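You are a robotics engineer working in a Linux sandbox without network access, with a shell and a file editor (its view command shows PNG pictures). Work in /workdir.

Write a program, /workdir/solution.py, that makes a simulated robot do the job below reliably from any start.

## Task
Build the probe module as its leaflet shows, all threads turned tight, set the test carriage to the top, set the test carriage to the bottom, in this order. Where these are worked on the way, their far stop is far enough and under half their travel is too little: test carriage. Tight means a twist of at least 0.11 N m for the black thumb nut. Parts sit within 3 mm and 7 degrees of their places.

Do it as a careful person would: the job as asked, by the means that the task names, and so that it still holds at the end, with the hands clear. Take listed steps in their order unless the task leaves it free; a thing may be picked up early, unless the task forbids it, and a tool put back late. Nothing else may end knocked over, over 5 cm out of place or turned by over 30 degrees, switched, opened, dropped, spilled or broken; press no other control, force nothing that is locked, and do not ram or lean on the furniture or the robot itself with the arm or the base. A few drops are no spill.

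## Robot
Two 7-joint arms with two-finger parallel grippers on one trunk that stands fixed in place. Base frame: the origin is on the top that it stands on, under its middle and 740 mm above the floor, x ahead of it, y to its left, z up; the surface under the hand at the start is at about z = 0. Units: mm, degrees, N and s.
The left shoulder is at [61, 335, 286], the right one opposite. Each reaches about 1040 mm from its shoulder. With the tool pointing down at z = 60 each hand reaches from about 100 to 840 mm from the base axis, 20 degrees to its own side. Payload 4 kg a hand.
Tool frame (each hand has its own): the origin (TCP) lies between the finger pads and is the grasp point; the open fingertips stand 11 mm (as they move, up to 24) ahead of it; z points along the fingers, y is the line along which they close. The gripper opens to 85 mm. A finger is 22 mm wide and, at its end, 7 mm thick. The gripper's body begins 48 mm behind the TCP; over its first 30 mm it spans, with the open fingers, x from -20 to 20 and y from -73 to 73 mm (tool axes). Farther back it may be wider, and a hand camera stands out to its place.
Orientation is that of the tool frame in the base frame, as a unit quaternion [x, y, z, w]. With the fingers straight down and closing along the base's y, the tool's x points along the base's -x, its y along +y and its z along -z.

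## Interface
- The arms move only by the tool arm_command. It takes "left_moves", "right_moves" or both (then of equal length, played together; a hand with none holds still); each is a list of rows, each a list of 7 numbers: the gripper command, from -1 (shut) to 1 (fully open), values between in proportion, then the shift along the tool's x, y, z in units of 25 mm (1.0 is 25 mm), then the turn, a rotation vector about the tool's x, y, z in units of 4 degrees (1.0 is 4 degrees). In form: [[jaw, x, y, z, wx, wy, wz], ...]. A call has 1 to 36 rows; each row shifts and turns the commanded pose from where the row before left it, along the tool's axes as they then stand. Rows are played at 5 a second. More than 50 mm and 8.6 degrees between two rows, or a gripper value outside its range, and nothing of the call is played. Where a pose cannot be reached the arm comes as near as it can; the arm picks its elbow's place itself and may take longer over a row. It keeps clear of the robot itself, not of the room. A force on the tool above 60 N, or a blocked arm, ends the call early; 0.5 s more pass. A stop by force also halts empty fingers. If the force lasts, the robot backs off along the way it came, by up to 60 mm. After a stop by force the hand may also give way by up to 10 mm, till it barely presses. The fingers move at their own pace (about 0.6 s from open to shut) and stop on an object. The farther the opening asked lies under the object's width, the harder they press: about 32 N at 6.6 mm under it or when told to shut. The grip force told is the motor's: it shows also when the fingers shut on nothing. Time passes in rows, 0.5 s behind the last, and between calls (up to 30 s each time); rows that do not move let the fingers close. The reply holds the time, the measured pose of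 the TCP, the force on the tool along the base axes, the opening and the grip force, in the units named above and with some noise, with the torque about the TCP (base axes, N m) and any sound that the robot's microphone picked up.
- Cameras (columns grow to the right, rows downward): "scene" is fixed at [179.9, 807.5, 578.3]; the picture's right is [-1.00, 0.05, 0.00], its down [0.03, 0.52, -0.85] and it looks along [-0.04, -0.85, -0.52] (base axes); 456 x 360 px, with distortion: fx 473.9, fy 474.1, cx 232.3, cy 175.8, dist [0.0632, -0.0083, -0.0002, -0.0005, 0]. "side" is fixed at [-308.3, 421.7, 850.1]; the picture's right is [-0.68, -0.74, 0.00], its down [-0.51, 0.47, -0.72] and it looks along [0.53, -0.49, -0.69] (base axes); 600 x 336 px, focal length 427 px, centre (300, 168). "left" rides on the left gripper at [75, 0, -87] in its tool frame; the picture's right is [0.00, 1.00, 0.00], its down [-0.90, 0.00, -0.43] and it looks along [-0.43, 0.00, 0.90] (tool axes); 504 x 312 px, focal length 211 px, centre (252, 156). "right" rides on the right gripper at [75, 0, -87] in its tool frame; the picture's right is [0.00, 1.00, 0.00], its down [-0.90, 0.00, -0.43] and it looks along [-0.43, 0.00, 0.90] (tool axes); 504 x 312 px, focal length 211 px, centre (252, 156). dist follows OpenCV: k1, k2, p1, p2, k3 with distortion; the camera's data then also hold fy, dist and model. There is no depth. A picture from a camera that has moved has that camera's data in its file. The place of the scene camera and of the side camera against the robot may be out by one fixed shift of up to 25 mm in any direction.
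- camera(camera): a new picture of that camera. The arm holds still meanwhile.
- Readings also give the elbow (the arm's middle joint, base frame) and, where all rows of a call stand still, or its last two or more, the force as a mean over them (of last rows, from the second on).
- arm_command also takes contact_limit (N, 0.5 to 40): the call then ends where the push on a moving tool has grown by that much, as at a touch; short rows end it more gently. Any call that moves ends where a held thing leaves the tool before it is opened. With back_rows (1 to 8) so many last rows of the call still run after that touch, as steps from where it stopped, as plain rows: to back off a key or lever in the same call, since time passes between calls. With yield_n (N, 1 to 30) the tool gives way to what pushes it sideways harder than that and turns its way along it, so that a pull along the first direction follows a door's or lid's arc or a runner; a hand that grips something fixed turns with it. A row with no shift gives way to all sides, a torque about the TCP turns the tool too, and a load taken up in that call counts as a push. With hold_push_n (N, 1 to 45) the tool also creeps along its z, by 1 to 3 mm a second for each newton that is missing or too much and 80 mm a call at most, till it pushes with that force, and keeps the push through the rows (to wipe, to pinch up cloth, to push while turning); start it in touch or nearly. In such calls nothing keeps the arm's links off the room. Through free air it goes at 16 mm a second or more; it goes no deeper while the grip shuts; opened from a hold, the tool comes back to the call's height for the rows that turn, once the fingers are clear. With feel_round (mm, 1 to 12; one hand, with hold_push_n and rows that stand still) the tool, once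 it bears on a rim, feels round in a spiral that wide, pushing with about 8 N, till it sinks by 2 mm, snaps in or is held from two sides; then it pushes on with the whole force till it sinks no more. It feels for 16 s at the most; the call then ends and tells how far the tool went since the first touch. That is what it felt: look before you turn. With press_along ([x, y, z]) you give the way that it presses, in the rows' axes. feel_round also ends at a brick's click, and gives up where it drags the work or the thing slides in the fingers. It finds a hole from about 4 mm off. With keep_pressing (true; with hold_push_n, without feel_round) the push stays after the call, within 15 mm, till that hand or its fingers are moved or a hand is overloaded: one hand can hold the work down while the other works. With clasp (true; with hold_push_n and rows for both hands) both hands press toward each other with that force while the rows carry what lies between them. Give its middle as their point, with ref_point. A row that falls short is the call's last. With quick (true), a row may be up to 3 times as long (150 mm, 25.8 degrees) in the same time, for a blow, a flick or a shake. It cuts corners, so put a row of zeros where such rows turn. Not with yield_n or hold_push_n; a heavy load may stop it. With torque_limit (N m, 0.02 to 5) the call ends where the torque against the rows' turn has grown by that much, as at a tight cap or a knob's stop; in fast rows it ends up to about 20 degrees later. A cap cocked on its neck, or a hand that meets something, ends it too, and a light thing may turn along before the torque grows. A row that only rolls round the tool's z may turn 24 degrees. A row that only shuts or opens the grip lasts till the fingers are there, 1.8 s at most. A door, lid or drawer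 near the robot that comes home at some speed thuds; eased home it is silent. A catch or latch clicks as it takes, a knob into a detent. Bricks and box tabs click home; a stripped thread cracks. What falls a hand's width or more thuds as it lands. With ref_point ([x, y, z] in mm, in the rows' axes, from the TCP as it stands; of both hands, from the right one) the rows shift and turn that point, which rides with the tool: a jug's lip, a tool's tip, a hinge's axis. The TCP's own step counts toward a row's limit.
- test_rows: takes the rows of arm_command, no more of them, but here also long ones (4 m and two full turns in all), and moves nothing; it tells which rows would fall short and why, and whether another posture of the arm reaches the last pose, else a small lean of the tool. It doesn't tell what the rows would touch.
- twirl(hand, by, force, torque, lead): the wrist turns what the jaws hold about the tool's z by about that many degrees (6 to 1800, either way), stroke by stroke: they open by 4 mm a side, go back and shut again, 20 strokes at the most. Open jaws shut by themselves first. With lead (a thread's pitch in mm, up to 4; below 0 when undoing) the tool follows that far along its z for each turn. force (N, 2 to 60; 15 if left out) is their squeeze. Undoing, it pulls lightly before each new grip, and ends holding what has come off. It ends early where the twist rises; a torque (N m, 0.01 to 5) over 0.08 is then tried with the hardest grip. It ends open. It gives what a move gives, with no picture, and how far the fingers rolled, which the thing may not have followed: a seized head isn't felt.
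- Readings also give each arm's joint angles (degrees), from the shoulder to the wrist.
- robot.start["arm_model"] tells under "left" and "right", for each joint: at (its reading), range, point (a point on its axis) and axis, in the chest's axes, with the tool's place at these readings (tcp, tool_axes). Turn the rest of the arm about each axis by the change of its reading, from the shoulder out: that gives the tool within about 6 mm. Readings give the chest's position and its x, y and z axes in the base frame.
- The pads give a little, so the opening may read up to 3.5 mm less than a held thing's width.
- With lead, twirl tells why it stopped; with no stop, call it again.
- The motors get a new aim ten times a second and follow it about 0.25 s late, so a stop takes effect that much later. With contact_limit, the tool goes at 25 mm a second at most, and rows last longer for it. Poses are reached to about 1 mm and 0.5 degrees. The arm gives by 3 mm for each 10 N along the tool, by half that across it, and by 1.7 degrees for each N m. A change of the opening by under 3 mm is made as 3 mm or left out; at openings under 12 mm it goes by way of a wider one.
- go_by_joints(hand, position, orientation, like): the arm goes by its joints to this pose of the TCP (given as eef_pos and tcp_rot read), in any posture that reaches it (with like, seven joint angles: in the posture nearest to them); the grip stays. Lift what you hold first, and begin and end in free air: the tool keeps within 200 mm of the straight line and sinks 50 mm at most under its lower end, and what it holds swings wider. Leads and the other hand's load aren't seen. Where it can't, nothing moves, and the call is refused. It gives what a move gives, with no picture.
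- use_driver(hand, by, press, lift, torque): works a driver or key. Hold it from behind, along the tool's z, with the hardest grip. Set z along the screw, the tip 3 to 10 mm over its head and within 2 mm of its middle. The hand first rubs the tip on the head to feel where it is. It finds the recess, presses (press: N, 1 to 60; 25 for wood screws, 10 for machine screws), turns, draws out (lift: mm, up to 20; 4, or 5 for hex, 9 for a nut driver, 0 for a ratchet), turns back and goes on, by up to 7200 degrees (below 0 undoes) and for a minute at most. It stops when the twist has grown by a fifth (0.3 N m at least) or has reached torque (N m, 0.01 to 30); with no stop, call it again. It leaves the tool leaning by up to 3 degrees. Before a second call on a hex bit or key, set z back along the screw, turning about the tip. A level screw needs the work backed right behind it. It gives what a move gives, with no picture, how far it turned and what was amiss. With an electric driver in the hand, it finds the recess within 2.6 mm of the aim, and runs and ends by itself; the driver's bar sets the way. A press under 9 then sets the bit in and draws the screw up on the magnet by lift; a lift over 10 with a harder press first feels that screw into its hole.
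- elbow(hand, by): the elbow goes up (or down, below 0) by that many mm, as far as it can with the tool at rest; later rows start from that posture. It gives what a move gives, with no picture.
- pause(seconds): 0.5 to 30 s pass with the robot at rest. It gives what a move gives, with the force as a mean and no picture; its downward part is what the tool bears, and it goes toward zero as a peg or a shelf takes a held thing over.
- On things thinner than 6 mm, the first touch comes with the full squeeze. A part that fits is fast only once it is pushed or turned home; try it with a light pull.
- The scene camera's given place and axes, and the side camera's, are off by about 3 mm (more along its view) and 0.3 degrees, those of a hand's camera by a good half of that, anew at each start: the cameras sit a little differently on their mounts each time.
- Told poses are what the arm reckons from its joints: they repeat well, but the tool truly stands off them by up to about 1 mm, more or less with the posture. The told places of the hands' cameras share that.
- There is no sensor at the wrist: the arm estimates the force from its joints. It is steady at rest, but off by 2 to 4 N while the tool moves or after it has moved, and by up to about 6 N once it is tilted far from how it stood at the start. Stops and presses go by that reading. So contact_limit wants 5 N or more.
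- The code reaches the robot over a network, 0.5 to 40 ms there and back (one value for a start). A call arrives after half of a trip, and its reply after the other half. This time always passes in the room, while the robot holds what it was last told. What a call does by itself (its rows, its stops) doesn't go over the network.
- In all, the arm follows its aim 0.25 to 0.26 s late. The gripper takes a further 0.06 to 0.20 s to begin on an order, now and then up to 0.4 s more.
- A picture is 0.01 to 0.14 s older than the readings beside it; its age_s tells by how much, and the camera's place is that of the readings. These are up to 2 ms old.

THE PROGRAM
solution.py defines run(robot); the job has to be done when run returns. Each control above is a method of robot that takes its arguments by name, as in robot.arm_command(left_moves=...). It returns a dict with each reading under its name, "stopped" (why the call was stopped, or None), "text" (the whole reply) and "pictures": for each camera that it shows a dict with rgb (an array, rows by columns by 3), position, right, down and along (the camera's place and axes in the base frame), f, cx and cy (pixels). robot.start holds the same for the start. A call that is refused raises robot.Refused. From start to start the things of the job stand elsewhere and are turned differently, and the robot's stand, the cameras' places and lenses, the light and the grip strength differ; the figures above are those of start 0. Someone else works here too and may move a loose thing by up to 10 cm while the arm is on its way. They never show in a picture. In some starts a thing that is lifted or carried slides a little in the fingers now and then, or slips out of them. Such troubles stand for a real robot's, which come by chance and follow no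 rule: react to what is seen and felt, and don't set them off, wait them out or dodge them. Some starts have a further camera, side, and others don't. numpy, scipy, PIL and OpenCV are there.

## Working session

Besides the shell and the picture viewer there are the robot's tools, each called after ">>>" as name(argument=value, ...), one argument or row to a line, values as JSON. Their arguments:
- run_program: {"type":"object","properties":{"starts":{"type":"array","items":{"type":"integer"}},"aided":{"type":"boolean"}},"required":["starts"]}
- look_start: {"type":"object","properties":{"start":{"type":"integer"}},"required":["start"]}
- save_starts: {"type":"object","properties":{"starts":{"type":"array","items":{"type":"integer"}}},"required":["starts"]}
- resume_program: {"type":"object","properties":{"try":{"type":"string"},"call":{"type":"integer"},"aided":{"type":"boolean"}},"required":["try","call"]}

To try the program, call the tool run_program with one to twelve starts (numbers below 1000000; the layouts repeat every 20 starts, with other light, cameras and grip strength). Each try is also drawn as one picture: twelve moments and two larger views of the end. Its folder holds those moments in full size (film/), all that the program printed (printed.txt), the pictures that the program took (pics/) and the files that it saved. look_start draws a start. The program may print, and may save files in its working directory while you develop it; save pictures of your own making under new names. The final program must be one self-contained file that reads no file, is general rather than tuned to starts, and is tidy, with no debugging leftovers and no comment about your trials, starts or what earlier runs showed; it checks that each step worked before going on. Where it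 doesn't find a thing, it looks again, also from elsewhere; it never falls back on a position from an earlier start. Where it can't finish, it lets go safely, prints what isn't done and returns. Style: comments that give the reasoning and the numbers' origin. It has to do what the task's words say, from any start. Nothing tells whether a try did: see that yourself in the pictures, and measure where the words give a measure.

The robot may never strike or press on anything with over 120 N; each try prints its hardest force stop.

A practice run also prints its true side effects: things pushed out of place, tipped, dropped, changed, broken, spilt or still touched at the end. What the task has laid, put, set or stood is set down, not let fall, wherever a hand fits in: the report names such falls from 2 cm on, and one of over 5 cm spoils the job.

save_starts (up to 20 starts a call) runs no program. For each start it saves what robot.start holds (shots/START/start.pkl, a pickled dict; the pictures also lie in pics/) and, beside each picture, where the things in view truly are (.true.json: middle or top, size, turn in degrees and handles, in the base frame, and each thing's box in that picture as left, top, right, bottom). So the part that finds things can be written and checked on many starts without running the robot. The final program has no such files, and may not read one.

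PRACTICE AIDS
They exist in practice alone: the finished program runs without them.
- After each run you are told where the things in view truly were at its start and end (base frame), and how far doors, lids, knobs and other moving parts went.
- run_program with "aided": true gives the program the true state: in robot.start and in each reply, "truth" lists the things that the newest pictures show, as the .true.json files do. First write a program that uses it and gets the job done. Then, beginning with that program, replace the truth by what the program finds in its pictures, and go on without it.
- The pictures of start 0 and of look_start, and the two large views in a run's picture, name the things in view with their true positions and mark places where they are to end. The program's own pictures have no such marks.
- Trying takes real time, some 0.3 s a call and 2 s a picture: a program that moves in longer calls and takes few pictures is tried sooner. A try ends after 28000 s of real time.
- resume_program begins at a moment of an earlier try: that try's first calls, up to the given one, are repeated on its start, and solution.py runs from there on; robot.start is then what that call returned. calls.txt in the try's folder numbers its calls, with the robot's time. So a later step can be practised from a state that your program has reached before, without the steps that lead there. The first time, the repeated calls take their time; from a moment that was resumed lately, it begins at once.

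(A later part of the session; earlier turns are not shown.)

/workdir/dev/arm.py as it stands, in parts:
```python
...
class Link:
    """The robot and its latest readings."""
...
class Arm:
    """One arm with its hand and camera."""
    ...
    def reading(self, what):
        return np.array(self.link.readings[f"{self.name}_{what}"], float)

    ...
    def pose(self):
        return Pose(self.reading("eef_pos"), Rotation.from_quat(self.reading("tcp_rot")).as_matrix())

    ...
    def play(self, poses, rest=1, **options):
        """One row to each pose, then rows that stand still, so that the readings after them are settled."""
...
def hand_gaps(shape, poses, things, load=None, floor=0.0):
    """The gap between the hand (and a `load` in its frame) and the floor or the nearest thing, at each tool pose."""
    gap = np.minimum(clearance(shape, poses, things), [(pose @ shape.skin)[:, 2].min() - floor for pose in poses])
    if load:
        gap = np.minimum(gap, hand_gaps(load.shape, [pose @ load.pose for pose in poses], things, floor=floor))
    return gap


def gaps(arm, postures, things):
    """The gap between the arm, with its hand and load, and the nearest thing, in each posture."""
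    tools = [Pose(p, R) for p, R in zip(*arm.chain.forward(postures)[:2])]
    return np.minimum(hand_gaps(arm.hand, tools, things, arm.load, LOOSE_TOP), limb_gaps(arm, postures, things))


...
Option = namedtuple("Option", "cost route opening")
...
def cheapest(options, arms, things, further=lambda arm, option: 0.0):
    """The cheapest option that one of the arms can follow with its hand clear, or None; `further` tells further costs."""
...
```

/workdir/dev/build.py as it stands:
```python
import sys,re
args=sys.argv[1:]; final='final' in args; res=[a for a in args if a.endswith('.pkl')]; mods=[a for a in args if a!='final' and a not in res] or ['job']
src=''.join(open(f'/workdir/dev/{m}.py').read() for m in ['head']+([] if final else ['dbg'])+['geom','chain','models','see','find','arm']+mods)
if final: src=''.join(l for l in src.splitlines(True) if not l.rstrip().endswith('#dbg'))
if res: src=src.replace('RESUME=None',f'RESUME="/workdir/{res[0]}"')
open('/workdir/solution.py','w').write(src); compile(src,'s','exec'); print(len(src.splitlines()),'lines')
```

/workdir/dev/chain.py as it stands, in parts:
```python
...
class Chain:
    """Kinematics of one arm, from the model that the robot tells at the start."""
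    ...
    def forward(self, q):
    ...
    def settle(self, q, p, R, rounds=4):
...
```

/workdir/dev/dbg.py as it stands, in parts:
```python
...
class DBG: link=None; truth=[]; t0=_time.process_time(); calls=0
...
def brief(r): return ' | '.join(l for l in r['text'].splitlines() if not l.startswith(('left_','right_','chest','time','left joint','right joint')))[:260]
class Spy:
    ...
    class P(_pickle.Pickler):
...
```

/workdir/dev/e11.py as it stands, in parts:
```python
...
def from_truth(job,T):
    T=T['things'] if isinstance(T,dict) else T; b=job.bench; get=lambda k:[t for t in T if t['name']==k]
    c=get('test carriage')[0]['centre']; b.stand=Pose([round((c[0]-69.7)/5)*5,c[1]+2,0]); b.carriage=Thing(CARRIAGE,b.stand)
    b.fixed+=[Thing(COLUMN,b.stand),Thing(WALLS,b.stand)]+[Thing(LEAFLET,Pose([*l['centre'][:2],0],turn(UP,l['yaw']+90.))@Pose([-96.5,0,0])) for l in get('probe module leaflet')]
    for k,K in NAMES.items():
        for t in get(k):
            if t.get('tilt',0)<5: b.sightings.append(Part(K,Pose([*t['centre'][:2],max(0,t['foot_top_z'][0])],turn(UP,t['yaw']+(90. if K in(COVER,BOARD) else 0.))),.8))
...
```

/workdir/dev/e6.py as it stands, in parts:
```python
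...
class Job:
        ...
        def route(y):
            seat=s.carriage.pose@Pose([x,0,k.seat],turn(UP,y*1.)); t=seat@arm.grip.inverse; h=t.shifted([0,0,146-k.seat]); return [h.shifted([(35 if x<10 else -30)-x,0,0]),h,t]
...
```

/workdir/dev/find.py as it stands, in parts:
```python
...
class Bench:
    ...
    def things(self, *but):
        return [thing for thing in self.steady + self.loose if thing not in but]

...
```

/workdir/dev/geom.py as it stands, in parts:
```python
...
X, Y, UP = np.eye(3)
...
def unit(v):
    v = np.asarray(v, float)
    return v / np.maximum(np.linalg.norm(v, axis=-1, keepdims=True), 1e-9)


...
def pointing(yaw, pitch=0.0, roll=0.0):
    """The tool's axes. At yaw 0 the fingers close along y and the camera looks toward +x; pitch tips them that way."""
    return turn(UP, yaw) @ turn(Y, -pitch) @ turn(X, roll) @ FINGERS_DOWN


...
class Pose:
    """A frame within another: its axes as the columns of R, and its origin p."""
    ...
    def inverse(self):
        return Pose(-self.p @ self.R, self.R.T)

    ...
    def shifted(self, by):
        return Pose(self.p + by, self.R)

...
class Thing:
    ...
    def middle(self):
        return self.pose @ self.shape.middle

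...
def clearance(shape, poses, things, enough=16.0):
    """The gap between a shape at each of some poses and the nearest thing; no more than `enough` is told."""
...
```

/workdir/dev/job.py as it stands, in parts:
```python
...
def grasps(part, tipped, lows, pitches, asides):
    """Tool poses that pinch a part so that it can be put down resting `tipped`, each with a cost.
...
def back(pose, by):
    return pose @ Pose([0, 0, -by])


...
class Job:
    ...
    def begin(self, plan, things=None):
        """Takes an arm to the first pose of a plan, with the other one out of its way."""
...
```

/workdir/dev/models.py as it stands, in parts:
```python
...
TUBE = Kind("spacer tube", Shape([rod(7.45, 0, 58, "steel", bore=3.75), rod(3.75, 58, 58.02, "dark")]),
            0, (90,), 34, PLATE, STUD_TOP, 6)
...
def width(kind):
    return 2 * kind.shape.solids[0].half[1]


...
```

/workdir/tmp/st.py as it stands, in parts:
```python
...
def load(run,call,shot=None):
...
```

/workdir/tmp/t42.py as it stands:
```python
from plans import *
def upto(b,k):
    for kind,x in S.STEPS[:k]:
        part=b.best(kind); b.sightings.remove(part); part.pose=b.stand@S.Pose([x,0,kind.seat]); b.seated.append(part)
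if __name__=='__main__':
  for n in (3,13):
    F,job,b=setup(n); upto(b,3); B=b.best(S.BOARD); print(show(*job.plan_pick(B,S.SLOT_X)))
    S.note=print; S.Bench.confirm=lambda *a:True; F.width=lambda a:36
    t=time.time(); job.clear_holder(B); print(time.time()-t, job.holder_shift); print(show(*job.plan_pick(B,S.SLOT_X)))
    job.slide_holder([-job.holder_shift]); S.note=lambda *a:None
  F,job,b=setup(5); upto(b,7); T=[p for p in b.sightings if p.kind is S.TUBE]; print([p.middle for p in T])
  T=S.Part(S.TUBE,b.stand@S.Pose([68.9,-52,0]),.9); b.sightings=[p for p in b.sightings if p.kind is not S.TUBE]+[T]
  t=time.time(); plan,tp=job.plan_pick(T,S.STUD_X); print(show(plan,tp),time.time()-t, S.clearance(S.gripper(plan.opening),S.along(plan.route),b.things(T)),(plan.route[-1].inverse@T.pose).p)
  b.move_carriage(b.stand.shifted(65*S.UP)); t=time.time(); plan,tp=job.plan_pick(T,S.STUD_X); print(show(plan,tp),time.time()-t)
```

```bash
cd /workdir && cat dev/find.py
```

```text
# ----------------------------------------------------------------------------- finding things

# Hue and its leeway in degrees, and the saturation from which it counts; both are taken against the bench's grey.
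HUES = {"red": (4, 14, 0.25), "wood": (31, 8, 0.2), "yellow": (36.5, 6, 0.3), "brass": (43.5, 6, 0.3),
        "green": (85, 45, 0.1), "blue": (-138, 25, 0.1), "paper": (27, 35, 0.045)}
# The lightness, against the bench's, at which a grey begins to count, and at which it counts in full.
GREYS = {"black": (0.68, 0.45), "dark": (0.9, 0.55), "steel": (0.3, 0.55), "white": (1.0, 1.15)}


def ramp(value, none, full):
    return np.clip((value - none) / (full - none), 0, 1)


class Cues:
    """A view read for paints and for level edges, leaving out the pixels that show a known thing."""

    def __init__(self, view, things, floor=0.0):
        self.view = view
        rays = view.rays[1::3, 1::3].reshape(-1, 3)
        spots = view.camera.p + rays * (floor + 8 - view.camera.p[2]) / np.minimum(rays[:, 2:], -0.1)
        bare = (rays[:, 2] < -0.1) & in_sight(view.camera.p, spots, view.own + things)
        self.bare = cv2.resize(bare.reshape(-1, view.size[0] // 3).astype(np.float32), view.size.tolist())
        grey = np.median(view.rgb[self.bare >= self.bare.max() / 2], axis=0)
        r, g, b = cv2.split(cv2.GaussianBlur(view.rgb, (0, 0), 0.8) / grey)
        self.light, warm, leafy = (r + g + b) / 3, r - (g + b) / 2, 0.866 * (g - b)
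        self.hue = np.degrees(np.arctan2(leafy, warm))
        self.saturation = np.hypot(warm, leafy) / (self.light + 0.15)
        self.layers = {}

    def likeness(self, cue, where=...):
        """How much each pixel looks like a paint (0 to 1), or like a level edge with that heading (-1 to 1)."""
        light, saturation = self.light[where], self.saturation[where]
        if cue in HUES:
            hue, leeway, least = HUES[cue]
            return ramp(np.abs(wrap(self.hue[where] - hue)), 1.5 * leeway, leeway / 2) * ramp(saturation, 0.6 * least, 1.3 * least)
        if cue in GREYS:
            return ramp(saturation, 0.25, 0.12) * ramp(light, *GREYS[cue])
        if cue == "odd":
            return np.maximum(ramp(saturation, 0.1, 0.2), ramp(np.abs(light - 1), 0.15, 0.3))
        return self.view.level_grain[where] @ np.float32([np.cos(np.radians(2 * cue)), np.sin(np.radians(2 * cue))])

    @cached_property
    def crisp(self):
        """The share of sharp edges about each pixel of the bare bench."""
        return cv2.blur(np.linalg.norm(self.view.grain, axis=2) ** 3 * self.bare ** 4, (7, 7))

    def layer(self, cue):
        """The likeness where the bench is bare, and that mask, as one picture."""
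        if cue not in self.layers:
            self.layers[cue] = np.dstack([self.likeness(cue) * self.bare, self.bare]).astype(np.float32)
        return self.layers[cue]


def votes(cues, probes, step, size):
    """How well some probes (a point and its cue) are borne out when shifted to each cell of a level grid."""
    total = np.zeros((size[1], size[0], 2), np.float32)
    for picture in cues:
        view = picture.view
        lens = np.array([[view.f, 0, view.centre[0]], [0, view.f, view.centre[1]], [0, 0, 1]]) @ view.camera.R.T
        for point, cue in probes:
            homography = lens @ np.column_stack([step * X, step * Y, point - view.camera.p])
            total += cv2.warpPerspective(picture.layer(cue), homography, size, flags=cv2.WARP_INVERSE_MAP | cv2.INTER_LINEAR)
    return total[..., 0] / (total[..., 1] + 0.4 * len(probes))


def probes_from_above(shape, pose):
    """The paints that show from above, and two dozen points on the upper level edges with their rough headings."""
    eye = pose.inverse @ (pose.p + 2000 * UP)
    points, ways = shape.outline(eye)
    ways, height = ways @ pose.R.T, (pose @ points)[:, 2] - (pose @ shape.skin)[:, 2].min()
    keep = (shape.hit(eye, points, -0.5).min(1) > 1) & (np.abs(ways[:, 2]) < 0.5) & (height > 0.4 * height.max())
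    headings = np.round(np.degrees(np.arctan2(ways[:, 1], ways[:, 0])) / 22.5) % 8 * 22.5
    edges = list(zip(pose @ points[keep], headings[keep]))[::keep.sum() // 24 + 1]
    return [(pose @ point, paint) for point, paint in shape.paints(eye)], edges


def grid_step(shape):
    return 2.5 if shape.radius < 40 else min(shape.radius / 8, 15)


def guesses(cues, shape, rest, yaws, area, count, others):
    """The poses within an area (two corners) at which a shape that rests like this stands out most."""
    step = grid_step(shape)
    size = tuple(int(n) for n in (area[1] - area[0]) / step + 1)
    poses = [Pose([*area[0], 0], turn(UP, yaw)) @ rest for yaw in yaws]
    scores = []
    for pose in poses:
        paints, edges = probes_from_above(shape, pose)
        score = votes(cues, paints, step, size)
        # Edges are about 3 mm wide in the pictures; a coarser grid would step over them.
        scores.append(np.sqrt(score * np.maximum(votes(cues, edges, step, size), 0)) if step < 3 else score)
    scores = np.array(scores)
    best = scores.max(0)
    best = cv2.GaussianBlur(best, (0, 0), 0.6) - 0.8 * cv2.GaussianBlur(best, (0, 0), 5)
    rows, columns = np.nonzero((best == cv2.dilate(best, np.ones((9, 9)))) & (best > 0.08))
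    order = np.argsort(-best[rows, columns])
    peaks = [poses[scores[:, j, i].argmax()].shifted([step * i, step * j, 0]) for j, i in zip(rows[order], columns[order])]
    return [pose for pose in peaks if all(other.distance(pose @ shape.middle) > 0 for other in others)][:count]


def paint_share(thing, cues, others):
    """How far the thing has its own paints, where they show."""
    likeness = defaultdict(list)
    for picture in cues:
        found = thing.shape.paints(thing.pose.inverse @ picture.view.camera.p)
        for paint in {paint for _, paint in found}:
            points = thing.pose @ [point for point, its in found if its == paint]
            columns, rows = picture.view.project(points[picture.view.shows(points, others)]).round().astype(int).T
            likeness[paint] += picture.likeness(paint, (rows, columns)).tolist()
    return np.mean([np.mean(values) for values in likeness.values() if values] or 0.0)


def crispness(thing, cues, others):
    """How many sharp edges there are about a thing: over 0.25 for a real one, under 0.2 for a shadow."""
    found = []
    for picture in cues:
        points = thing.pose @ thing.shape.skin
        columns, rows = picture.view.project(points[picture.view.shows(points, others)]).round().astype(int).T
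        found += picture.crisp[rows, columns].tolist()
    return np.mean(found) if found else 0.0


def exposure(thing, view, others):
    """The share of a thing that a view shows."""
    return view.shows(thing.pose @ thing.shape.skin, others).mean()


def framed(thing, view):
    """The share of a thing that lies within a picture's borders."""
    return view.inside(view.project(thing.pose @ thing.shape.skin)).mean()


def shows_plainly(view, thing, others):
    """Whether a view would leave no doubt about a thing: it is near, hardly hidden, and not seen edge-on."""
    pixels = cv2.contourArea(cv2.convexHull(view.project(thing.pose @ thing.shape.skin).astype(np.float32)))
    return np.linalg.norm(view.camera.p - thing.middle) < 290 and pixels > 150 and exposure(thing, view, others) > 0.7


def appraise(thing, cues, others, search, swing):
    """Fits a thing to the six pictures that show it best, and scores (up to 1) how well edges and paints bear it out."""
    shown = np.array([exposure(thing, picture.view, others) for picture in cues])
    worth = shown / [np.linalg.norm(picture.view.camera.p - thing.middle) for picture in cues]
    cues = [cues[i] for i in np.argsort(-worth)[:6] if shown[i]]
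    views = [picture.view.suited_to(thing) for picture in cues]
    # A thing that stands has its height from the bench; one that lies may be propped up a little.
    spread = [4, 4, *([0.7, 3, 3] if 20 < thing.pose.tilt < 160 else [0.01] * 3), 5 if swing else 0.01]
    thing.pose = refine(thing, views, others, spread, search=search, swing=swing)
    if search > 10:
        thing.pose = refine(thing, views, others, spread, search=search / 3, swing=swing / 3)
    outline = match(thing, views, others)[0] * evenness(thing, views, others)
    return outline * (0.3 + 0.7 * paint_share(thing, cues, others)) * ramp(shown.max(), -0.2, 0.5)


def mirage(part, other, cues):
    """Whether a part may be another at the wrong depth, as a nut passes for a tube: their tops coincide in all the pictures."""
    apart = max(np.linalg.norm(picture.view.project(part.top) - picture.view.project(other.top)) for picture in cues)
    return apart < 4 and not part.overlaps(other)


def square(middle, half):
    return np.asarray(middle)[:2] + [[-half], [half]]


def support(point, things):
    """The height of the low thing, if any, that a part stands on at this point: the holder or the column's foot."""
    above, below = np.array([*point[:2], 30.0]), np.array([[*point[:2], 0.0]])
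    share = min(thing.shape.hit(thing.pose.inverse @ above, thing.pose.inverse @ below).min() for thing in things)
    return 30 * max(0.0, 1 - share)


# Scores: a hint is worth a closer look; a part that is seen plainly from nearby scores more than SURE.
HINT, LIKELY, SURE = 0.17, 0.32, 0.42
REACHED = np.array([[-30.0, -480.0], [680.0, 480.0]])    # the part of the bench that the hands reach


class Bench:
    """What is known to be on the bench."""

    def __init__(self, robot_things):
        self.fixed = list(robot_things)
        self.stand = self.carriage = None
        self.seated = []
        self.sightings = []

    def find_stand(self, views):
        """Finds the test stand and the leaflets; tells whether the stand was found."""
        def best(shape, yaws, area, others):
            cues = [Cues(view, others) for view in views]
            found = [Thing(shape, pose) for pose in guesses(cues, shape, Pose(), yaws, area, 3, others)]
            found = [(appraise(thing, cues, others, 30, 12), thing) for thing in found]
            note('big',[(round(float(s),2),t.pose.p.round().tolist(),round(t.pose.yaw,1)) for s,t in found])  #dbg
            found = [(score, thing) for score, thing in found if all(other.distance(thing.middle) > 20 for other in others if other.shape is shape)]
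            score, thing = max(found, key=lambda pair: pair[0], default=(0, None))
            return thing if score > LIKELY else None

        stand = best(STAND, np.arange(0, 360.0, 15), REACHED, self.fixed)
        if stand:
            self.stand = Pose(stand.pose.p * [1, 1, 0], turn(UP, stand.pose.yaw))
            self.carriage = Thing(CARRIAGE, self.stand)
            self.fixed += [Thing(COLUMN, self.stand), Thing(WALLS, self.stand)]
            # Leaflets face the robot, and stand partly out of its reach.
            while leaflet := best(LEAFLET, np.arange(-45, 46.0, 15), REACHED * [1.1, 1.55], self.steady):
                self.fixed.append(leaflet)
        return bool(stand)

    @property
    def steady(self):
        return self.fixed + [self.carriage] + self.seated

    @property
    def raised(self):
        return self.carriage.pose.p[2]

    def move_carriage(self, pose):
        change, self.carriage.pose = pose @ self.carriage.pose.inverse, pose
        for part in self.seated:
            part.pose = change @ part.pose

    def by_carriage(self, part):
        """Whether a part is so near the carriage's track that raising the carriage gives a hand more room."""
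        return CARRIAGE.distance(self.stand.inverse @ part.middle) < 90

    def wanted(self, kind):
        """How many of a kind are yet to be built in."""
        return sum(step[0] is kind for step in STEPS) - sum(part.kind is kind for part in self.seated) + (kind is HOLDER)

    @property
    def loose(self):
        """The sightings that are believed, best first: none where a better one is, and spare ones only where likely."""
        chosen, ranked = [], sorted(self.sightings, key=lambda part: -part.score)
        for spare in (False, True):
            for part in ranked:
                needed = part.kind is STRANGER or sum(other.kind is part.kind for other in chosen) < self.wanted(part.kind)
                if (needed or spare and part.score > LIKELY) and not any(map(part.overlaps, chosen)):
                    chosen.append(part)
        return chosen

    def things(self, *but):
        return [thing for thing in self.steady + self.loose if thing not in but]

    def best(self, kind):
        return next((part for part in self.loose if part.kind is kind), None)

    def update(self, views, area, sought=None):
        """Reads some views for what stands within an area, in place of what was thought to stand where they show."""
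        others, before = self.steady, self.loose

        def in_view(part):
            screens = others + [other for other in before if not other.overlaps(part)]
            within = (area[0] < part.middle[:2]).all() and (part.middle[:2] < area[1]).all()
            return within and any(framed(part, view) > 0.9 and exposure(part, view, screens) > 0.45 for view in views)

        stale = [part for part in self.sightings if in_view(part)]
        self.sightings = [part for part in self.sightings if part not in stale]
        # The large things go first, since they hide the small ones.
        for kinds in ([HOLDER, COVER], [BUSH, PLUNGER, SPRING, BOARD, MOTOR, WHEEL, NUT, TUBE, STRANGER]):
            cues = [Cues(view, others) for view in views]
            for kind in [kind for kind in kinds if self.wanted(kind) or kind is STRANGER]:
                self.weigh([Part(kind, part.pose, part.score) for part in stale if part.kind is kind], cues, others)
                for tipped in (0, *kind.rests):
                    likely = sum(part.kind is kind and part.score > LIKELY for part in self.sightings)
                    if not tipped or kind is sought or likely < self.wanted(kind):
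                        self.weigh(self.proposals(kind, tipped, cues, area, others), cues, others)
            others = others + [part for part in self.loose if part.kind in kinds and part.score > LIKELY]

    def confirm(self, part, views):
        """Fits a part to close views; tells whether it is still there in the last, and no other kind fits better."""
        cues, others = [Cues(view, self.steady) for view in views], self.things(part)
        score = appraise(part, cues, others, 3, 3 if part.lying or part.kind.period else 0)
        foot = Pose([*part.middle[:2], (part.pose @ part.shape.skin)[:, 2].min()])
        rivals = [appraise(Part(kind, foot), cues, others, 5, 0) for kind in (BUSH, PLUNGER, SPRING, WHEEL, TUBE, NUT)
                  if kind is not part.kind and self.wanted(kind)]
        note('  near',round(score,2),np.round(rivals,2),match(part, views[-1:], others),part.middle.round(1),round(part.pose.tilt,1),round(part.pose.yaw,1),true(part.kind.name,part.middle))  #dbg
        still_there = match(part, [views[-1].suited_to(part)], others)[0] >= score * exposure(part, views[-1], others) / 2
        return still_there and score * self.credit(part) > max([LIKELY, *rivals])

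    def credit(self, part):
        """Next door has look-alikes, which score up to 0.45; what is seen there has to do better than they."""
        return 0.65 if (self.stand.inverse @ part.middle)[1] > NEXT_DOOR else 1.0

    def proposals(self, kind, tipped, cues, area, others):
        if kind is BOARD and not tipped:
            # On edge it shows too little to be searched for, and stands only in its holder.
            return [Part(kind, holder.pose) for holder in others if holder.shape is HOLDER.shape]
        yaws = np.arange(0, 360 if tipped % 180 else kind.period or 1, 15.0)
        count = (40 if kind is STRANGER else 8) if len(cues) > 2 else (8 if kind is STRANGER else 3)
        poses = guesses(cues, kind.shape, resting(kind, tipped), yaws, area, count, others)
        # One of our parts can only have been stood next door, and at most 100 mm in.
        border = np.inf if kind is STRANGER else NEXT_DOOR + 100 * (not tipped)
        return [Part(kind, pose.shifted(support(pose @ kind.shape.middle, others) * UP))
                for pose in poses if (self.stand.inverse @ pose.p)[1] < border]

    def weigh(self, parts, cues, others):
        """Keeps those of these parts, newly proposed or seen before, that the pictures bear out."""
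        for part in parts:
            plain = any(shows_plainly(picture.view, part, others) for picture in cues)
            if part.kind is STRANGER:
                # It just loses to any part that may be in its place.
                part.score = SURE if plain else HINT
                keep = paint_share(part, cues, others) > 0.65 and crispness(part, cues, others) > 0.22
            else:
                before = part.pose
                score = appraise(part, cues, others, 2 * grid_step(part.shape), 12 if part.lying or part.kind.period else 0)
                score *= self.credit(part) * max(framed(part, picture.view) for picture in cues)
                # What was sure is given up only for good reason: it is also what the hands keep clear of.
                keep = score > 0.25 or not plain if part.score > SURE else score > (SURE if plain else HINT)
                # Lying, a round part is much like any small block; upside down, much like itself.
                score *= 0.8 if part.lying else 0.93 if part.pose.tilt > 90 else 1
                if max(score,part.score)>.25 and len(cues)<3: note('     seen',part.kind.name,part.middle.round(1),round(part.pose.tilt),round(part.pose.yaw),round(score,2),round(part.score,2),plain)  #dbg
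                # A poor view does not overrule a good one.
                if not plain and score < 0.75 * part.score:
                    part.pose = before
                part.score = max(score, (0.92 if score > HINT else 0.75) * part.score)
            if any(other.score > part.score and mirage(part, other, cues) for other in self.sightings):
                continue
            rivals = [other for other in self.sightings if other.kind is part.kind and other.overlaps(part)]
            if keep and all(part.score > other.score for other in rivals):
                self.sightings = [other for other in self.sightings if other not in rivals] + [part]
```

```bash
cd /workdir && ls runs | tail -20; ls runs/032_start43; sed -n 44,54p runs/032_start43/calls.txt | cut -c1-600; cat dev/e11.py; cat tmp/lg.sh; cat tmp/st.py; cat tmp/lib.py; cat tmp/fake.py | head -80
```

```text
029_start37
029_start45
030_start42
030_start57
031_start42
031_start43
031_start44
031_start46
031_start47
031_start48
031_start49
031_start50
031_start51
031_start52
031_start53
031_start54
032_start42
032_start43
032_start51
032_start53
calls.txt
film
film.png
log.txt
pics
printed.txt
solution.py
44 92.9 s arm_command
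45 96.3 s go_by_joints
46 99.6 s go_by_joints
47 101.1 s arm_command
48 105.0 s go_by_joints
49 105.9 s arm_command
50 107.9 s arm_command
51 109.7 s go_by_joints
52 110.8 s arm_command
53 112.3 s arm_command
54 113.8 s arm_command

NAMES={'brass guide bush':BUSH,'red probe plunger':PLUNGER,'blue coil spring':SPRING,'green sensor board':BOARD,'small square motor':MOTOR,'spacer tube':TUBE,'white module cover':COVER,'yellow encoder wheel':WHEEL,'black thumb nut':NUT}
def from_truth(job,T):
    T=T['things'] if isinstance(T,dict) else T; b=job.bench; get=lambda k:[t for t in T if t['name']==k]
    c=get('test carriage')[0]['centre']; b.stand=Pose([round((c[0]-69.7)/5)*5,c[1]+2,0]); b.carriage=Thing(CARRIAGE,b.stand)
    b.fixed+=[Thing(COLUMN,b.stand),Thing(WALLS,b.stand)]+[Thing(LEAFLET,Pose([*l['centre'][:2],0],turn(UP,l['yaw']+90.))@Pose([-96.5,0,0])) for l in get('probe module leaflet')]
    for k,K in NAMES.items():
        for t in get(k):
            if t.get('tilt',0)<5: b.sightings.append(Part(K,Pose([*t['centre'][:2],max(0,t['foot_top_z'][0])],turn(UP,t['yaw']+(90. if K in(COVER,BOARD) else 0.))),.8))
def run(robot):
    job=Job(robot); b=job.bench; from_truth(job,robot.start['truth'])
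    parts=[p for k in (MOTOR,NUT,BUSH,WHEEL,TUBE,SPRING,COVER,PLUNGER) for p in b.sightings if p.kind is k and p.middle[0]>120]; n=0; gone=[]
    for part in parts*3:
      try:
        kind=part.kind
        if part in gone or n>13: continue
        plan=cheapest([Option(c,[back(t,130),t],round(width(kind))+14) for t,c in grasps(part,0,[kind.low],[0],[0])],job.arms,b.things(part))
        if not plan: continue
        n+=1; arm=plan.arm; job.begin(plan); far,tool=plan.route
        def see(tag):
            arm.look(); t=true(kind.name,arm.pose.p); d=(np.array(t[0][0])-arm.pose.p)@arm.pose.R if t else None
            note(f"{kind.name.split()[-1]} {tag} t={job.link.readings['time']:.1f} w={arm.opening} f={arm.reading('gripper_force')}",d if d is None else d.round(1),t and t[0][1]); return t
        t=[[part.middle]]
        arm.slide(far,back(tool,30)); arm.slide(tool,pace=(10,8)); arm.set_opening(0)
        note(kind.name.split()[-1],'shut',arm.opening,((tool.inverse@np.array(t[0][0])).round(1) if t else None))
        if arm.opening>5:
          arm.part=part; arm.grip=tool.inverse@part.pose
          try:
            arm.slide(tool.shifted(40*UP),pace=(8,8)); arm.slide(far)
            arm.slide(far.shifted(60*UP),far.shifted(60*UP-40*X),far,pace=(8,8)); see('carried')
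            arm.slide(tool.shifted(20*UP),pace=(8,8)); arm.feel_to((tool.shifted(-3*UP),3),limit=5); note('  down',(arm.pose.p-tool.p).round(1),arm.opening)
          except Dropped as e:
            gone.append(part)
            note('  DROPPED at',(arm.pose.p-tool.p).round(1),job.link.readings['time'],brief(job.link.readings)); arm.slide(far); note('  lies',see('after'))
        arm.part=None; arm.set_opening(plan.opening); arm.slide(far)
      except Trouble as e: note('trouble',e)
#!/bin/bash
# lg.sh run start [from] [to] : compact log
grep -v "     seen" /workdir/runs/$(printf %03d $1)_start$2/log.txt | sed -e 's/stopped in row \([0-9]*\) ([a-z]* hand): the force on the tool changed.*/TOUCH \1/' -e 's/; the commanded pose.*//' -e 's/, None)/)/g' -e 's/array(\(\[[^]]*\]\))/\1/g' -e 's/\.0\([],]\)/\1/g' -e 's/  */ /g' -e 's/\[ /[/g' -e 's/^\[\([0-9]*\)\.[0-9] [0-9]* /\1/' | cut -c1-${W:-200}
# load a saved state offline
import sys,os,json,glob,re
from t42 import *
import cv2
def load(run,call,shot=None):
    n=int(run.split('start')[1]); F=Fake(n if n<40 else n%20); S.RESUME=f'/workdir/runs/{run}/state_{call}.pkl'
    import __main__
    class U(pickle.Unpickler):
        def persistent_load(s,k): return N[k]
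        def find_class(s,m,n): return getattr(S,n) if hasattr(S,n) and not m.startswith(('numpy','copyreg','builtins')) else super().find_class(m,n)
    S.DBG.link=S.Link(S.Spy(F)); N=S._named(); S.DBG.job,left,_=U(open(S.RESUME,'rb')).load(); job=S.Job(F)
    for a in job.arms:
        p,R=a.chain.forward(S.PARKED)[:2]; F.put(a.name,S.Pose(p[0],R[0]),S.PARKED.copy()); a.aim=S.Pose(p[0],R[0])
    job.link.readings=F.r
    d=f'/workdir/runs/{run}'; calls=[int(l.split()[0]) for l in open(d+'/calls.txt') if l.split()[-1]=='camera']
    P=[f for f in sorted(glob.glob(d+'/pics/*t.png'),key=lambda f:int(os.path.basename(f).split('_')[0])) if not os.path.basename(f).startswith('000')]
    pics=dict(zip(calls[-len(P):],P))
    def view(c,opening=60):
        f=pics[c]; arm=job.arms['right' in os.path.basename(f)]; p=json.load(open(f[:-4]+'.json')); p['rgb']=cv2.imread(f)[...,::-1]
        tool=arm.told(p)@arm.nominal.inverse; v=S.View(p,tool@arm.mount,[S.Thing(S.gripper(opening),tool)]); v.tool=tool; return v
    return F,job,job.bench,view
def dump(b):
    for p in b.loose: print('  ',p.kind.name,p.middle.round(),round(p.pose.tilt),round(p.pose.yaw),round(p.score,2))
import sys,json,glob,pickle,time,os
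for _m in ('head','geom','chain','models','see','find'):
    if os.path.exists(f'/workdir/dev/{_m}.py'): exec(compile(open(f'/workdir/dev/{_m}.py').read(),_m+'.py','exec'))
def note(*a): pass
np.set_printoptions(precision=2,suppress=True,linewidth=170)
_a=np.radians(25.5)
NOM=Pose([75,0,-87.3],np.array([[0,1,0],[-np.cos(_a),0,-np.sin(_a)],[-np.sin(_a),0,np.cos(_a)]]).T)
def pic(f):
    c=json.load(open(f[:-4]+'.json')); c['rgb']=cv2.imread(f)[...,::-1]; return c
def told(c): return Pose(c['position'],Rotation.from_matrix(np.array([c['right'],c['down'],c['along']]).T).as_matrix())
_mounts={}
def view(f,opening=85):
    d=os.path.dirname(f); arm='left' if 'left' in f else 'right'
    if (d,arm) not in _mounts: _mounts[d,arm]=camera_mount([pic(f'{d}/000_{arm}.png' if os.path.exists(f'{d}/000_{arm}.png') else '/workdir/shots/%s/pics/000_%s.png'%(d.split('start')[-1].split('/')[0],arm))],NOM)
    c=pic(f); tool=told(c)@NOM.inverse; v=View(c,tool@_mounts[d,arm],[Thing(gripper(opening),tool)]); v.name=f; return v
def overlay(v,things,s=2,crop=None,size=None,occl=True):
    E=[v.outline(t,[o for o in things if o is not t] if occl else []) for t in things]
    if crop is None: M=np.array([[s,0,s/2-.5],[0,s,s/2-.5]],float); sz=(504*s,312*s)
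    else:
        c=v.project(crop.middle); h=np.abs(v.project(crop.pose@crop.shape.skin)-c).max()+8; s=size/2/h; M=np.array([[s,0,size/2-s*c[0]],[0,s,size/2-s*c[1]]]); sz=(size,size)
    im=cv2.warpAffine((255*(v.rgb[...,::-1]/255.)**.75).astype(np.uint8),M,sz,flags=cv2.INTER_CUBIC)
    for e in E:
        if not len(e.points): continue
        a=v.agreement(e,np.zeros((1,3)))[0]
        for p,w in zip(e.pixels,a): cv2.circle(im,tuple((M[:,:2]@p+M[:,2]).round().astype(int).tolist()),1,(0,220,0) if w>.4 else (0,0,255),-1)
    return im
def sheet(ims,cols,out='/workdir/tmp/a.png'):
    ims=list(ims)
    while len(ims)%cols: ims.append(0*ims[0])
    cv2.imwrite(out,np.vstack([np.hstack(ims[i:i+cols]) for i in range(0,len(ims),cols)]))
from t15 import truth
NAMES={'brass guide bush':BUSH,'red probe plunger':PLUNGER,'blue coil spring':SPRING,'green sensor board':BOARD,'small square motor':MOTOR,'spacer tube':TUBE,'white module cover':COVER,'yellow encoder wheel':WHEEL,'black thumb nut':NUT}
def world(n):
    T=truth(n); get=lambda k:[t for t in T if t['name']==k]
    c=get('test carriage')[0]['centre']; S=Pose([round((c[0]-69.7)/5)*5,c[1]+2,0]); l=get('probe module leaflet')[0]
    W=dict(S=S,leaflet=Pose([*l['centre'][:2],0],turn(UP,l['yaw']+90.))@Pose([-96.5,0,0]),parts=[])
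    for k,K in NAMES.items():
        for t in get(k):
            p=Part(K,Pose([*t['centre'][:2],max(0,t['foot_top_z'][0]) if t.get('tilt',0)<5 and 'foot_top_z' in t else 0],turn(UP,t['yaw']+(90. if K in(COVER,BOARD) else 0.)))); p.t=t; W['parts'].append(p)
    W['holder']=[p for p in W['parts'] if p.kind is BOARD][0].pose
    W['fixed']=[Thing(CARRIAGE,S),Thing(COLUMN,S),Thing(MAST,Pose()),Thing(LEAFLET,W['leaflet']),Thing(HOLDER.shape,W['holder'])]+[Thing(ARM_FOOT,Pose([61,y,286])) for y in(335,-335)]
    return W
def survey(n):
    d=glob.glob(f'/workdir/runs/01[89]_start{n}/pics')[0]
    return [view(f) for f in sorted(glob.glob(d+'/*t.png'))]
def shots(run):
    """call number -> picture file"""
    d=glob.glob(f'/workdir/runs/{run:03d}_*')[0] if isinstance(run,int) else f'/workdir/runs/{run}'
    calls=[int(l.split()[0]) for l in open(d+'/calls.txt') if l.split()[-1]=='camera']
    P=[f for f in sorted(glob.glob(d+'/pics/*t.png'),key=lambda f:int(os.path.basename(f).split('_')[0])) if not os.path.basename(f).startswith('000')]
    return dict(zip(calls[-len(P):],P))
# kinematic stand-in for the robot: checks planning code without the simulator
import pickle,numpy as np,sys,time,copy
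from scipy.spatial.transform import Rotation
sys.path.insert(0,'/workdir'); import solution as S
VERB=len(sys.argv)>1
class Fake:
    class Refused(Exception): pass
    def __init__(s,n):
        s.start=pickle.load(open(f'/workdir/shots/{n}/start.pkl','rb')); s.r=dict(s.start); s.width=None
        s.ch={a:S.Chain(s.start['arm_model'][a],np.array(s.start['chest position'])) for a in('left','right')}
    def pose(s,a): return S.Pose(s.r[a+'_eef_pos'],Rotation.from_quat(s.r[a+'_tcp_rot']).as_matrix())
    def put(s,a,P,q):
        s.r=dict(s.r); s.r[a+'_eef_pos']=P.p; s.r[a+'_tcp_rot']=Rotation.from_matrix(P.R).as_quat(); s.r[a+'_joint angles']=q
        rg=s.ch[a].range
        if ((q<rg[:,0])|(q>rg[:,1])).any(): print('  !!! joint limit',a,q.round())
    def arm_command(s,left_moves=None,right_moves=None,**k):
        for a,rows in(('left',left_moves),('right',right_moves)):
            if rows is None: continue
            assert 1<=len(rows)<=36
            P=s.pose(a); q=np.array(s.r[a+'_joint angles'],float)
            for r in rows:
                r=np.array(r); assert np.linalg.norm(r[1:4])<=2 and -1<=r[0]<=1 and (np.linalg.norm(r[4:])<=2.15 or (abs(r[6])<=6 and not r[1:6].round(6).any())),r
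                P=P@S.Pose(r[1:4]*25,S.turn(r[4:],4.)); q=s.ch[a].settle(q,P.p,P.R)[0][0]
            s.put(a,P,q); s.r[a+'_gripper_width']=max((r[0]+1)*42.5,(s.width or (lambda a:15))(a) if r[0]==-1 else 0); s.r['time']+=len(rows)*.2+.5
        return s.r
    def go_by_joints(s,hand,position,orientation,like):
        if VERB: print("   joints",hand,np.round(s.r[hand+"_joint angles"]),"->",np.round(like),np.round(position))
        dq=np.abs(np.array(like)-s.r[hand+'_joint angles']).max()
        s.put(hand,S.Pose(position,Rotation.from_quat(orientation).as_matrix()),np.array(like)); s.r['time']+=dq/20+1; return s.r
    def pause(s,seconds): return s.r
    def camera(s,camera):
        p0=s.start['pictures'][camera]; T0=S.Pose(s.start[camera+'_eef_pos'],Rotation.from_quat(s.start[camera+'_tcp_rot']).as_matrix()); C=s.pose(camera)@T0.inverse@S.Arm.told(p0)
        return {'pictures':{camera:dict(p0,position=C.p,right=C.R[:,0],down=C.R[:,1],along=C.R[:,2],rgb=np.full_like(p0['rgb'],128))}}
if __name__=='__main__':
    S.refine=lambda t,*a,**k:(t.pose,1.)
    t=time.time(); S.run(Fake(int(__import__("os").environ.get("N",0)))); print(time.time()-t)
```

```bash
cd /workdir && grep -n "#4[5-9]\]\|#5[0-2]\]\|#16[0-9]\]" runs/032_start43/log.txt | cut -c1-400; python - <<'E'
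import pickle,numpy as np
s=pickle.load(open('shots/0/start.pkl','rb'))
print(s['arm_model'])
E
```

```text
13:[ 105.9    1 #50]    > arm_command the right upper arm leant on something, up to 51 N | hardest press of base, trunk or arm so far: 46 N | stops so far: 1 | stopped in row 4 (right hand): the arm was blocked (upper arm on something outside); the commanded pose is now the measured one
14:[ 107.9    1 #50] trouble the right arm was stopped: stopped in row 4 (right hand): the arm was blocked (upper arm on something outside); the commanded pose is now the measured one
15:[ 107.9    1 #51]    > go_by_joints hardest press of base, trunk or arm so far: 46 N | stops so far: 1
16:[ 109.7    1 #52]    > arm_command hardest press of base, trunk or arm so far: 46 N | stops so far: 1
140:[ 317.8    3 #160]    > arm_command hardest press of base, trunk or arm so far: 46 N | stops so far: 1
141:[ 318.9    3 #161]    > arm_command hardest press of base, trunk or arm so far: 46 N | stops so far: 1
142:[ 320.2    3 #162]    > go_by_joints hardest press of base, trunk or arm so far: 46 N | stops so far: 1
143:[ 323.5    3 #163]    > go_by_joints hardest press of base, trunk or arm so far: 46 N | stops so far: 1
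144:[ 326.9    3 #164]    > go_by_joints hardest press of base, trunk or arm so far: 46 N | stops so far: 1
145:[ 330.8    3 #165]    > arm_command hardest press of base, trunk or arm so far: 46 N | stops so far: 1
146:[ 331.9    3 #166]    > arm_command the right upper arm leant on something, up to 53 N | hardest press of base, trunk or arm so far: 50 N | stops so far: 2 | stopped in row 4 (right hand): the arm was blocked (upper arm on something outside); the commanded pose is now the measured one
147:[ 333.1    3 #166] trouble the right arm was stopped: stopped in row 4 (right hand): the arm was blocked (upper arm on something outside); the commanded pose is now the measured one
148:[ 333.1    3 #167]    > go_by_joints the right upper arm leant on something, up to 13 N | hardest press of base, trunk or arm so far: 50 N | stops so far: 2
149:[ 334.9    3 #168]    > arm_command hardest press of base, trunk or arm so far: 50 N | stops so far: 2
150:[ 336.0    3 #169]    > arm_command hardest press of base, trunk or arm so far: 50 N | stops so far: 2
{'left': {'at': [15.56, 9.1, -24.24, 87.87, 3.76, 83.88, 140.14], 'range': [[-175.0, 175.0], [-126.0, 126.0], [-175.0, 175.0], [2.0, 145.0], [-175.0, 175.0], [-117.0, 117.0], [-175.0, 175.0]], 'point': [[60.0, 330.0, -128.3], [61.4, 335.2, 0.0], [95.2, 332.4, 207.8], [123.2, 318.6, 415.9], [278.0, 180.6, 394.0], [358.7, 112.9, 382.6], [358.5, 112.9, 215.2]], 'axis': [[0.0, 0.0, -1.0], [0.2683, 0.9633, 0.0], [0.1523, -0.0424, 0.9874], [0.6352, 0.7696, -0.0649], [0.7623, -0.6383, -0.1073], [0.642, 0.7667, 0.0003], [-0.0002, 0.0006, -1.0]], 'slides': [False, False, False, False, False, False, False], 'tcp': [358.5, 112.9, 73.1], 'tool_axes': [[-1.0, 0.0014, 0.0002], [0.0014, 1.0, 0.0006], [-0.0002, 0.0006, -1.0]]}, 'right': {'at':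 [-10.98, 12.34, -40.13, 80.63, 7.82, 89.85, 151.35], 'range': [[-175.0, 175.0], [-126.0, 126.0], [-175.0, 175.0], [2.0, 145.0], [-175.0, 175.0], [-117.0, 117.0], [-175.0, 175.0]], 'point': [[60.0, -330.0, -128.3], [59.0, -335.3, 0.0], [101.9, -350.1, 205.6], [143.1, -353.1, 411.9], [323.2, -248.1, 412.4], [416.2, -197.3, 412.1], [416.0, -196.9, 244.7]], 'axis': [[0.0, 0.0, 1.0], [0.1904, 0.9817, 0.0], [-0.2099, 0.0407, -0.9769], [-0.4725, 0.8705, 0.1378], [-0.8787, -0.4774, 0.0022], [-0.4774, 0.8787, 0.0018], [0.0006, -0.0017, 1.0]], 'slides': [False, False, False, False, False, False, False], 'tcp': [415.9, -196.7, 102.6], 'tool_axes': [[-1.0, 0.0024, 0.0006], [0.0024, 1.0, 0.0017], [-0.0006, 0.0017, -1.0]]}}
```

```bash
cd /workdir && cat > dev/e12.py <<'E'

def swivel_of(arm,q):
    c=arm.chain; P=c.forward(q)[2][0]; n=unit(P[5]-P[1]); up=unit(UP-n*n[2]); e=P[3]-P[1]
    return np.degrees(np.arctan2(e@np.cross(n,up),e@up))
def run(robot):
    shots=_pickle.load(open('/workdir/shots/3/start.pkl','rb'))
    class R:
        start={**shots,**{k:v for k,v in robot.start.items() if k!='pictures'}}; Refused=robot.Refused
        def __getattr__(s,n): return getattr(robot,n)
    link=Link(Spy(R())); DBG.link=link; arm=Arm(link,'right'); arm.asked=35
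    def show(t): print(t,arm.pose.p.round(1),round(arm.pose.yaw),round(arm.pose.tilt),arm.joints,arm.reading('elbow'),'swivel',swivel_of(arm,arm.joints).round(1))
    show('start')
    for i in range(12):
        s=arm.play([arm.aim.shifted(-10*UP)]); show(s)
        if s: break
E
python dev/build.py e12
```

```text
1372 lines
```

>>> resume_program(
  try="032_start43",
  call=49,
)

```text
start 43: the program ran to its end; ended at 111 s after 5 calls; force stops 0; side effects: none; picture: runs/033_start43/film.png
truly, at the start (base frame, mm): brass guide bush middle [186.0, -92.0, 10.0], turned -36.0 degrees; red probe plunger middle [485.0, 178.0, 28.0], turned -114.0 degrees; blue coil spring middle [184.0, 121.0, 17.0], turned -141.0 degrees; green sensor board middle [358.0, 55.0, 20.0], turned -120.0 degrees; small square motor middle [389.0, -124.0, 21.0], turned -58.0 degrees; spacer tube middle [385.0, -256.0, 29.0], turned 150.0 degrees; spacer tube middle [449.0, -136.0, 29.0], turned -46.0 degrees; white module cover middle [280.0, -243.0, 30.0], turned 85.0 degrees; yellow encoder wheel middle [319.0, -353.0, 6.0], turned -88.0 degrees; black thumb nut middle [461.0, -188.0, 7.0], turned 107.0 degrees; black thumb nut middle [281.0, -38.0, 7.0], turned -116.0 degrees; test carriage middle [415.0, 3.0, 63.0], slid to 0.0 (shut 0.0, open 150.0); wooden parts holder middle [320.0, 77.0, 12.0], turned -120.0 degrees; probe module leaflet middle [626.0, -267.0, 133.0], turned -90.0 degrees; yellow fuse module middle [335.0, 305.0, 14.0], turned -90.0 degrees; purple motor driver middle [405.0, 305.0, 13.0], turned -90.0 degrees
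truly, at the end (base frame, mm): brass guide bush middle [186.0, -92.0, 10.0], turned -36.0 degrees; red probe plunger middle [485.0, 178.0, 28.0], turned -114.0 degrees; blue coil spring middle [184.0, 121.0, 17.0], turned -141.0 degrees; green sensor board middle [358.0, 55.0, 20.0], turned -120.0 degrees; small square motor middle [388.0, -124.0, 21.0], turned -58.0 degrees; spacer tube middle [385.0, -256.0, 29.0], turned 150.0 degrees; spacer tube middle [449.0, -136.0, 29.0], turned -46.0 degrees; white module cover middle [280.0, -243.0, 30.0], turned 85.0 degrees; yellow encoder wheel middle [319.0, -353.0, 6.0], turned -88.0 degrees; black thumb nut middle [460.0, -189.0, 7.0], turned 107.0 degrees; black thumb nut middle [281.0, -38.0, 7.0], turned -116.0 degrees; test carriage middle [415.0, 3.0, 63.0], slid to 0.0 (shut 0.0, open 150.0); probe module leaflet middle [626.0, -267.0, 133.0], turned -90.0 degrees; wooden parts holder middle [320.0, 77.0, 12.0], turned -120.0 degrees
truly, parts that move: test carriage slides from 0 (shut) to 150 (open) mm: 0 at the start, 0 to 0 on the way, 0 at the end
start [ 319.3 -353.2  157. ] -73 180 [-55.2  15.1 -58.4 130.2  18.7  43.4  90.9] [ 113.1 -420.   693.9] swivel 15.4
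None [ 319.4 -353.3  146.8] -73 180 [-52.9  16.6 -56.5 131.2  21.   41.5  88.4] [ 123.  -427.   689.9] swivel 16.3
None [ 319.  -352.4  136.5] -73 180 [-50.4  18.1 -54.6 132.3  23.3  39.4  85.8] [ 134.1 -432.   687.1] swivel 17.2
None [ 320.2 -353.7  128.1] -73 180 [-48.1  19.2 -52.4 133.2  25.8  37.5  83.4] [ 142.9 -434.2  685. ] swivel 17.5
None [ 320.9 -355.5  120.5] -73 179 [-45.8  19.9 -50.1 134.2  28.2  35.4  81. ] [ 150.9 -435.1  683. ] swivel 17.5
stopped in row 2 (right hand): the arm was blocked (upper arm on something outside); the commanded pose is now the measured one [ 322.9 -355.7  115.3] -73 178 [-41.5  19.3 -45.1 134.7  27.5  33.4  82.1] [ 156. -425.  684.] swivel 15.6
```

```bash
cd /workdir && export OMP_NUM_THREADS=1 OPENBLAS_NUM_THREADS=1 && cat > tmp/t80.py <<'E'
from lib import *
s=pickle.load(open('/workdir/shots/3/start.pkl','rb'))
c=Chain(s['arm_model']['right'],np.array(s['chest position']))
def sw(q):
    P=c.forward(q)[2][0]; n=unit(P[5]-P[1]); up=unit(UP-n*n[2]); e=P[3]-P[1]
    return np.degrees(np.arctan2(e@np.cross(n,up),e@up)).round(1),P[3].round()
q=np.array([-55.2,15.1,-58.4,130.2,18.7,43.4,90.9]); p,R=c.forward(q)[:2]
for i in range(14):
    print(q.round(1),sw(q))
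    p=p-10*UP; q=c.settle(q,p,R)[0][0]
E
cd tmp && python t80.py
```

```text
[-55.2  15.1 -58.4 130.2  18.7  43.4  90.9] (np.float64(15.4), array([ 113., -421.,  694.]))
[-52.9  16.6 -56.6 131.2  21.   41.5  88.4] (np.float64(16.4), array([ 123., -427.,  691.]))
[-50.7  18.1 -54.7 132.3  23.4  39.5  85.9] (np.float64(17.2), array([ 134., -433.,  687.]))
[-48.4  19.6 -52.7 133.2  25.8  37.6  83.4] (np.float64(17.9), array([ 145., -437.,  684.]))
[-46.1  21.  -50.5 134.1  28.2  35.6  81. ] (np.float64(18.4), array([ 156., -441.,  680.]))
[-43.8  22.4 -48.1 135.   30.8  33.5  78.5] (np.float64(18.7), array([ 168., -443.,  677.]))
[-41.4  23.8 -45.7 135.9  33.4  31.5  76. ] (np.float64(18.8), array([ 180., -445.,  673.]))
[-39.   25.2 -43.  136.6  36.1  29.4  73.4] (np.float64(18.8), array([ 192., -446.,  668.]))
[-36.5  26.6 -40.2 137.4  38.9  27.2  70.8] (np.float64(18.5), array([ 204., -445.,  664.]))
[-34.   27.9 -37.1 138.1  41.8  25.   68.2] (np.float64(18.0), array([ 217., -444.,  660.]))
[-31.3  29.2 -33.9 138.7  44.8  22.6  65.4] (np.float64(17.2), array([ 230., -441.,  655.]))
[-28.5  30.6 -30.3 139.3  47.9  20.1  62.6] (np.float64(16.2), array([ 243., -436.,  650.]))
[-25.4  31.9 -26.4 139.8  51.2  17.5  59.7] (np.float64(14.8), array([ 256., -430.,  645.]))
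[-22.1  33.2 -22.1 140.3  54.6  14.5  56.7] (np.float64(13.0), array([ 269., -421.,  639.]))
```

```bash
cd /workdir && grep -n -B6 -A3 "REFUSED" runs/03[12]_start42/log.txt | cut -c1-330 | head -60; diff runs/031_start42/solution.py runs/032_start42/solution.py | head -60
```

```text
runs/031_start42/log.txt:1:[   4.9    0 #2]   REFUSED go_by_joints it found no way there; nothing moved
2164c2164,2165
<     for kind in (TUBE,MOTOR,NUT,BUSH):
---
>     parts=[p for k in (MOTOR,NUT,BUSH,WHEEL,TUBE,SPRING,COVER,PLUNGER) for p in b.sightings if p.kind is k and p.middle[0]>120]; n=0; gone=[]
>     for part in parts*3:
2166,2167c2167,2168
<         part=b.best(kind)
<         if not part: continue
---
>         kind=part.kind
>         if part in gone or n>13: continue
2170c2171
<         arm=plan.arm; job.begin(plan); far,tool=plan.route
---
>         n+=1; arm=plan.arm; job.begin(plan); far,tool=plan.route
2173,2175c2174,2175
<             print(f"{kind.name.split()[-1]} {tag} t={job.link.readings['time']:.1f} w={arm.opening} f={arm.reading('gripper_force')}",d if d is None else d.round(1),t and t[0][1]); return t
<         t=see('far')
<         if t: tool=tool.shifted((np.array(t[0][0])-part.middle)*[1,1,0]); far=back(tool,130)
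---
>             note(f"{kind.name.split()[-1]} {tag} t={job.link.readings['time']:.1f} w={arm.opening} f={arm.reading('gripper_force')}",d if d is None else d.round(1),t and t[0][1]); return t
>         t=[[part.middle]]
2177c2177
<         print(kind.name.split()[-1],'shut',arm.opening,((tool.inverse@np.array(t[0][0])).round(1) if t else None))
---
>         note(kind.name.split()[-1],'shut',arm.opening,((tool.inverse@np.array(t[0][0])).round(1) if t else None))
2181c2181
<             arm.slide(tool.shifted(40*UP),pace=(8,8)); arm.slide(far); see('up')
---
>             arm.slide(tool.shifted(40*UP),pace=(8,8)); arm.slide(far)
2183c2183
<             arm.slide(tool.shifted(20*UP),pace=(8,8)); arm.feel_to((tool.shifted(-3*UP),3),limit=5); print('  down',(arm.pose.p-tool.p).round(1),arm.opening)
---
>             arm.slide(tool.shifted(20*UP),pace=(8,8)); arm.feel_to((tool.shifted(-3*UP),3),limit=5); note('  down',(arm.pose.p-tool.p).round(1),arm.opening)
2185c2185,2186
<             print('  DROPPED at',(arm.pose.p-tool.p).round(1),job.link.readings['time'],brief(job.link.readings)); arm.slide(far); print('  lies',see('after'))
---
>             gone.append(part)
>             note('  DROPPED at',(arm.pose.p-tool.p).round(1),job.link.readings['time'],brief(job.link.readings)); arm.slide(far); note('  lies',see('after'))
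2187c2188
<       except Trouble as e: print('trouble',e); break
---
>       except Trouble as e: note('trouble',e)
```

```bash
cd /workdir && cat runs/031_start42/calls.txt; cat runs/031_start42/printed.txt | head; cat > dev/e12.py <<'E'

def run(robot):
    job=Job(robot); b=job.bench; from_truth(job,robot.start['truth'])
    part=min((p for p in b.sightings if p.kind is TUBE),key=lambda p:p.middle[0]); kind=TUBE
    go=Arm.go
    def spy(arm,pose,posture):
        print('go',arm.name,pose.p.round(),round(pose.yaw),round(pose.tilt),posture.round(),'gap',gaps(arm,posture[None],b.things()).round(),[(hand_gaps(arm.hand,[pose],[t])[0].round(),clearance(arm.hand,[pose],[t],200.)[0].round()) for t in b.fixed[:3]])
        go(arm,pose,posture)
    Arm.go=spy
    plan=cheapest([Option(c,[back(t,130),t],round(width(kind))+14) for t,c in grasps(part,0,[kind.low],[0],[0])],job.arms,b.things(part))
    try: job.begin(plan)
    except Trouble as e: print(e)
    arm=plan.arm; print(arm.pose.p,arm.joints)
    def test(pose):
        step=arm.pose.inverse@pose; tw=Rotation.from_matrix(step.R).as_rotvec(degrees=True)
        try: r=robot.test_rows(**{arm.name+'_moves':[[0,*(step.p/25).tolist(),*(tw/4).tolist()]]}); print(pose.p.round(),round(pose.yaw),[clearance(arm.hand,[pose],[t],200.)[0].round() for t in b.fixed[:3]],brief(r))
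        except robot.Refused as e: print(e)
    for yaw in range(0,360,30): test(Pose(plan.route[0].p,pointing(yaw)))
    for yaw in range(0,360,30): test(Pose(plan.route[1].p,pointing(yaw)))
E
sed -n 1,9p dev/e11.py > dev/ft.py; tail -2 dev/ft.py | cut -c1-100; python dev/build.py job ft e12
```

```text
1 3.4 s go_by_joints
2 4.9 s arm_command
trouble go_by_joints was refused: it found no way there; nothing moved
        for t in get(k):
            if t.get('tilt',0)<5: b.sightings.append(Part(K,Pose([*t['centre'][:2],max(0,t['foot_top
2180 lines
```

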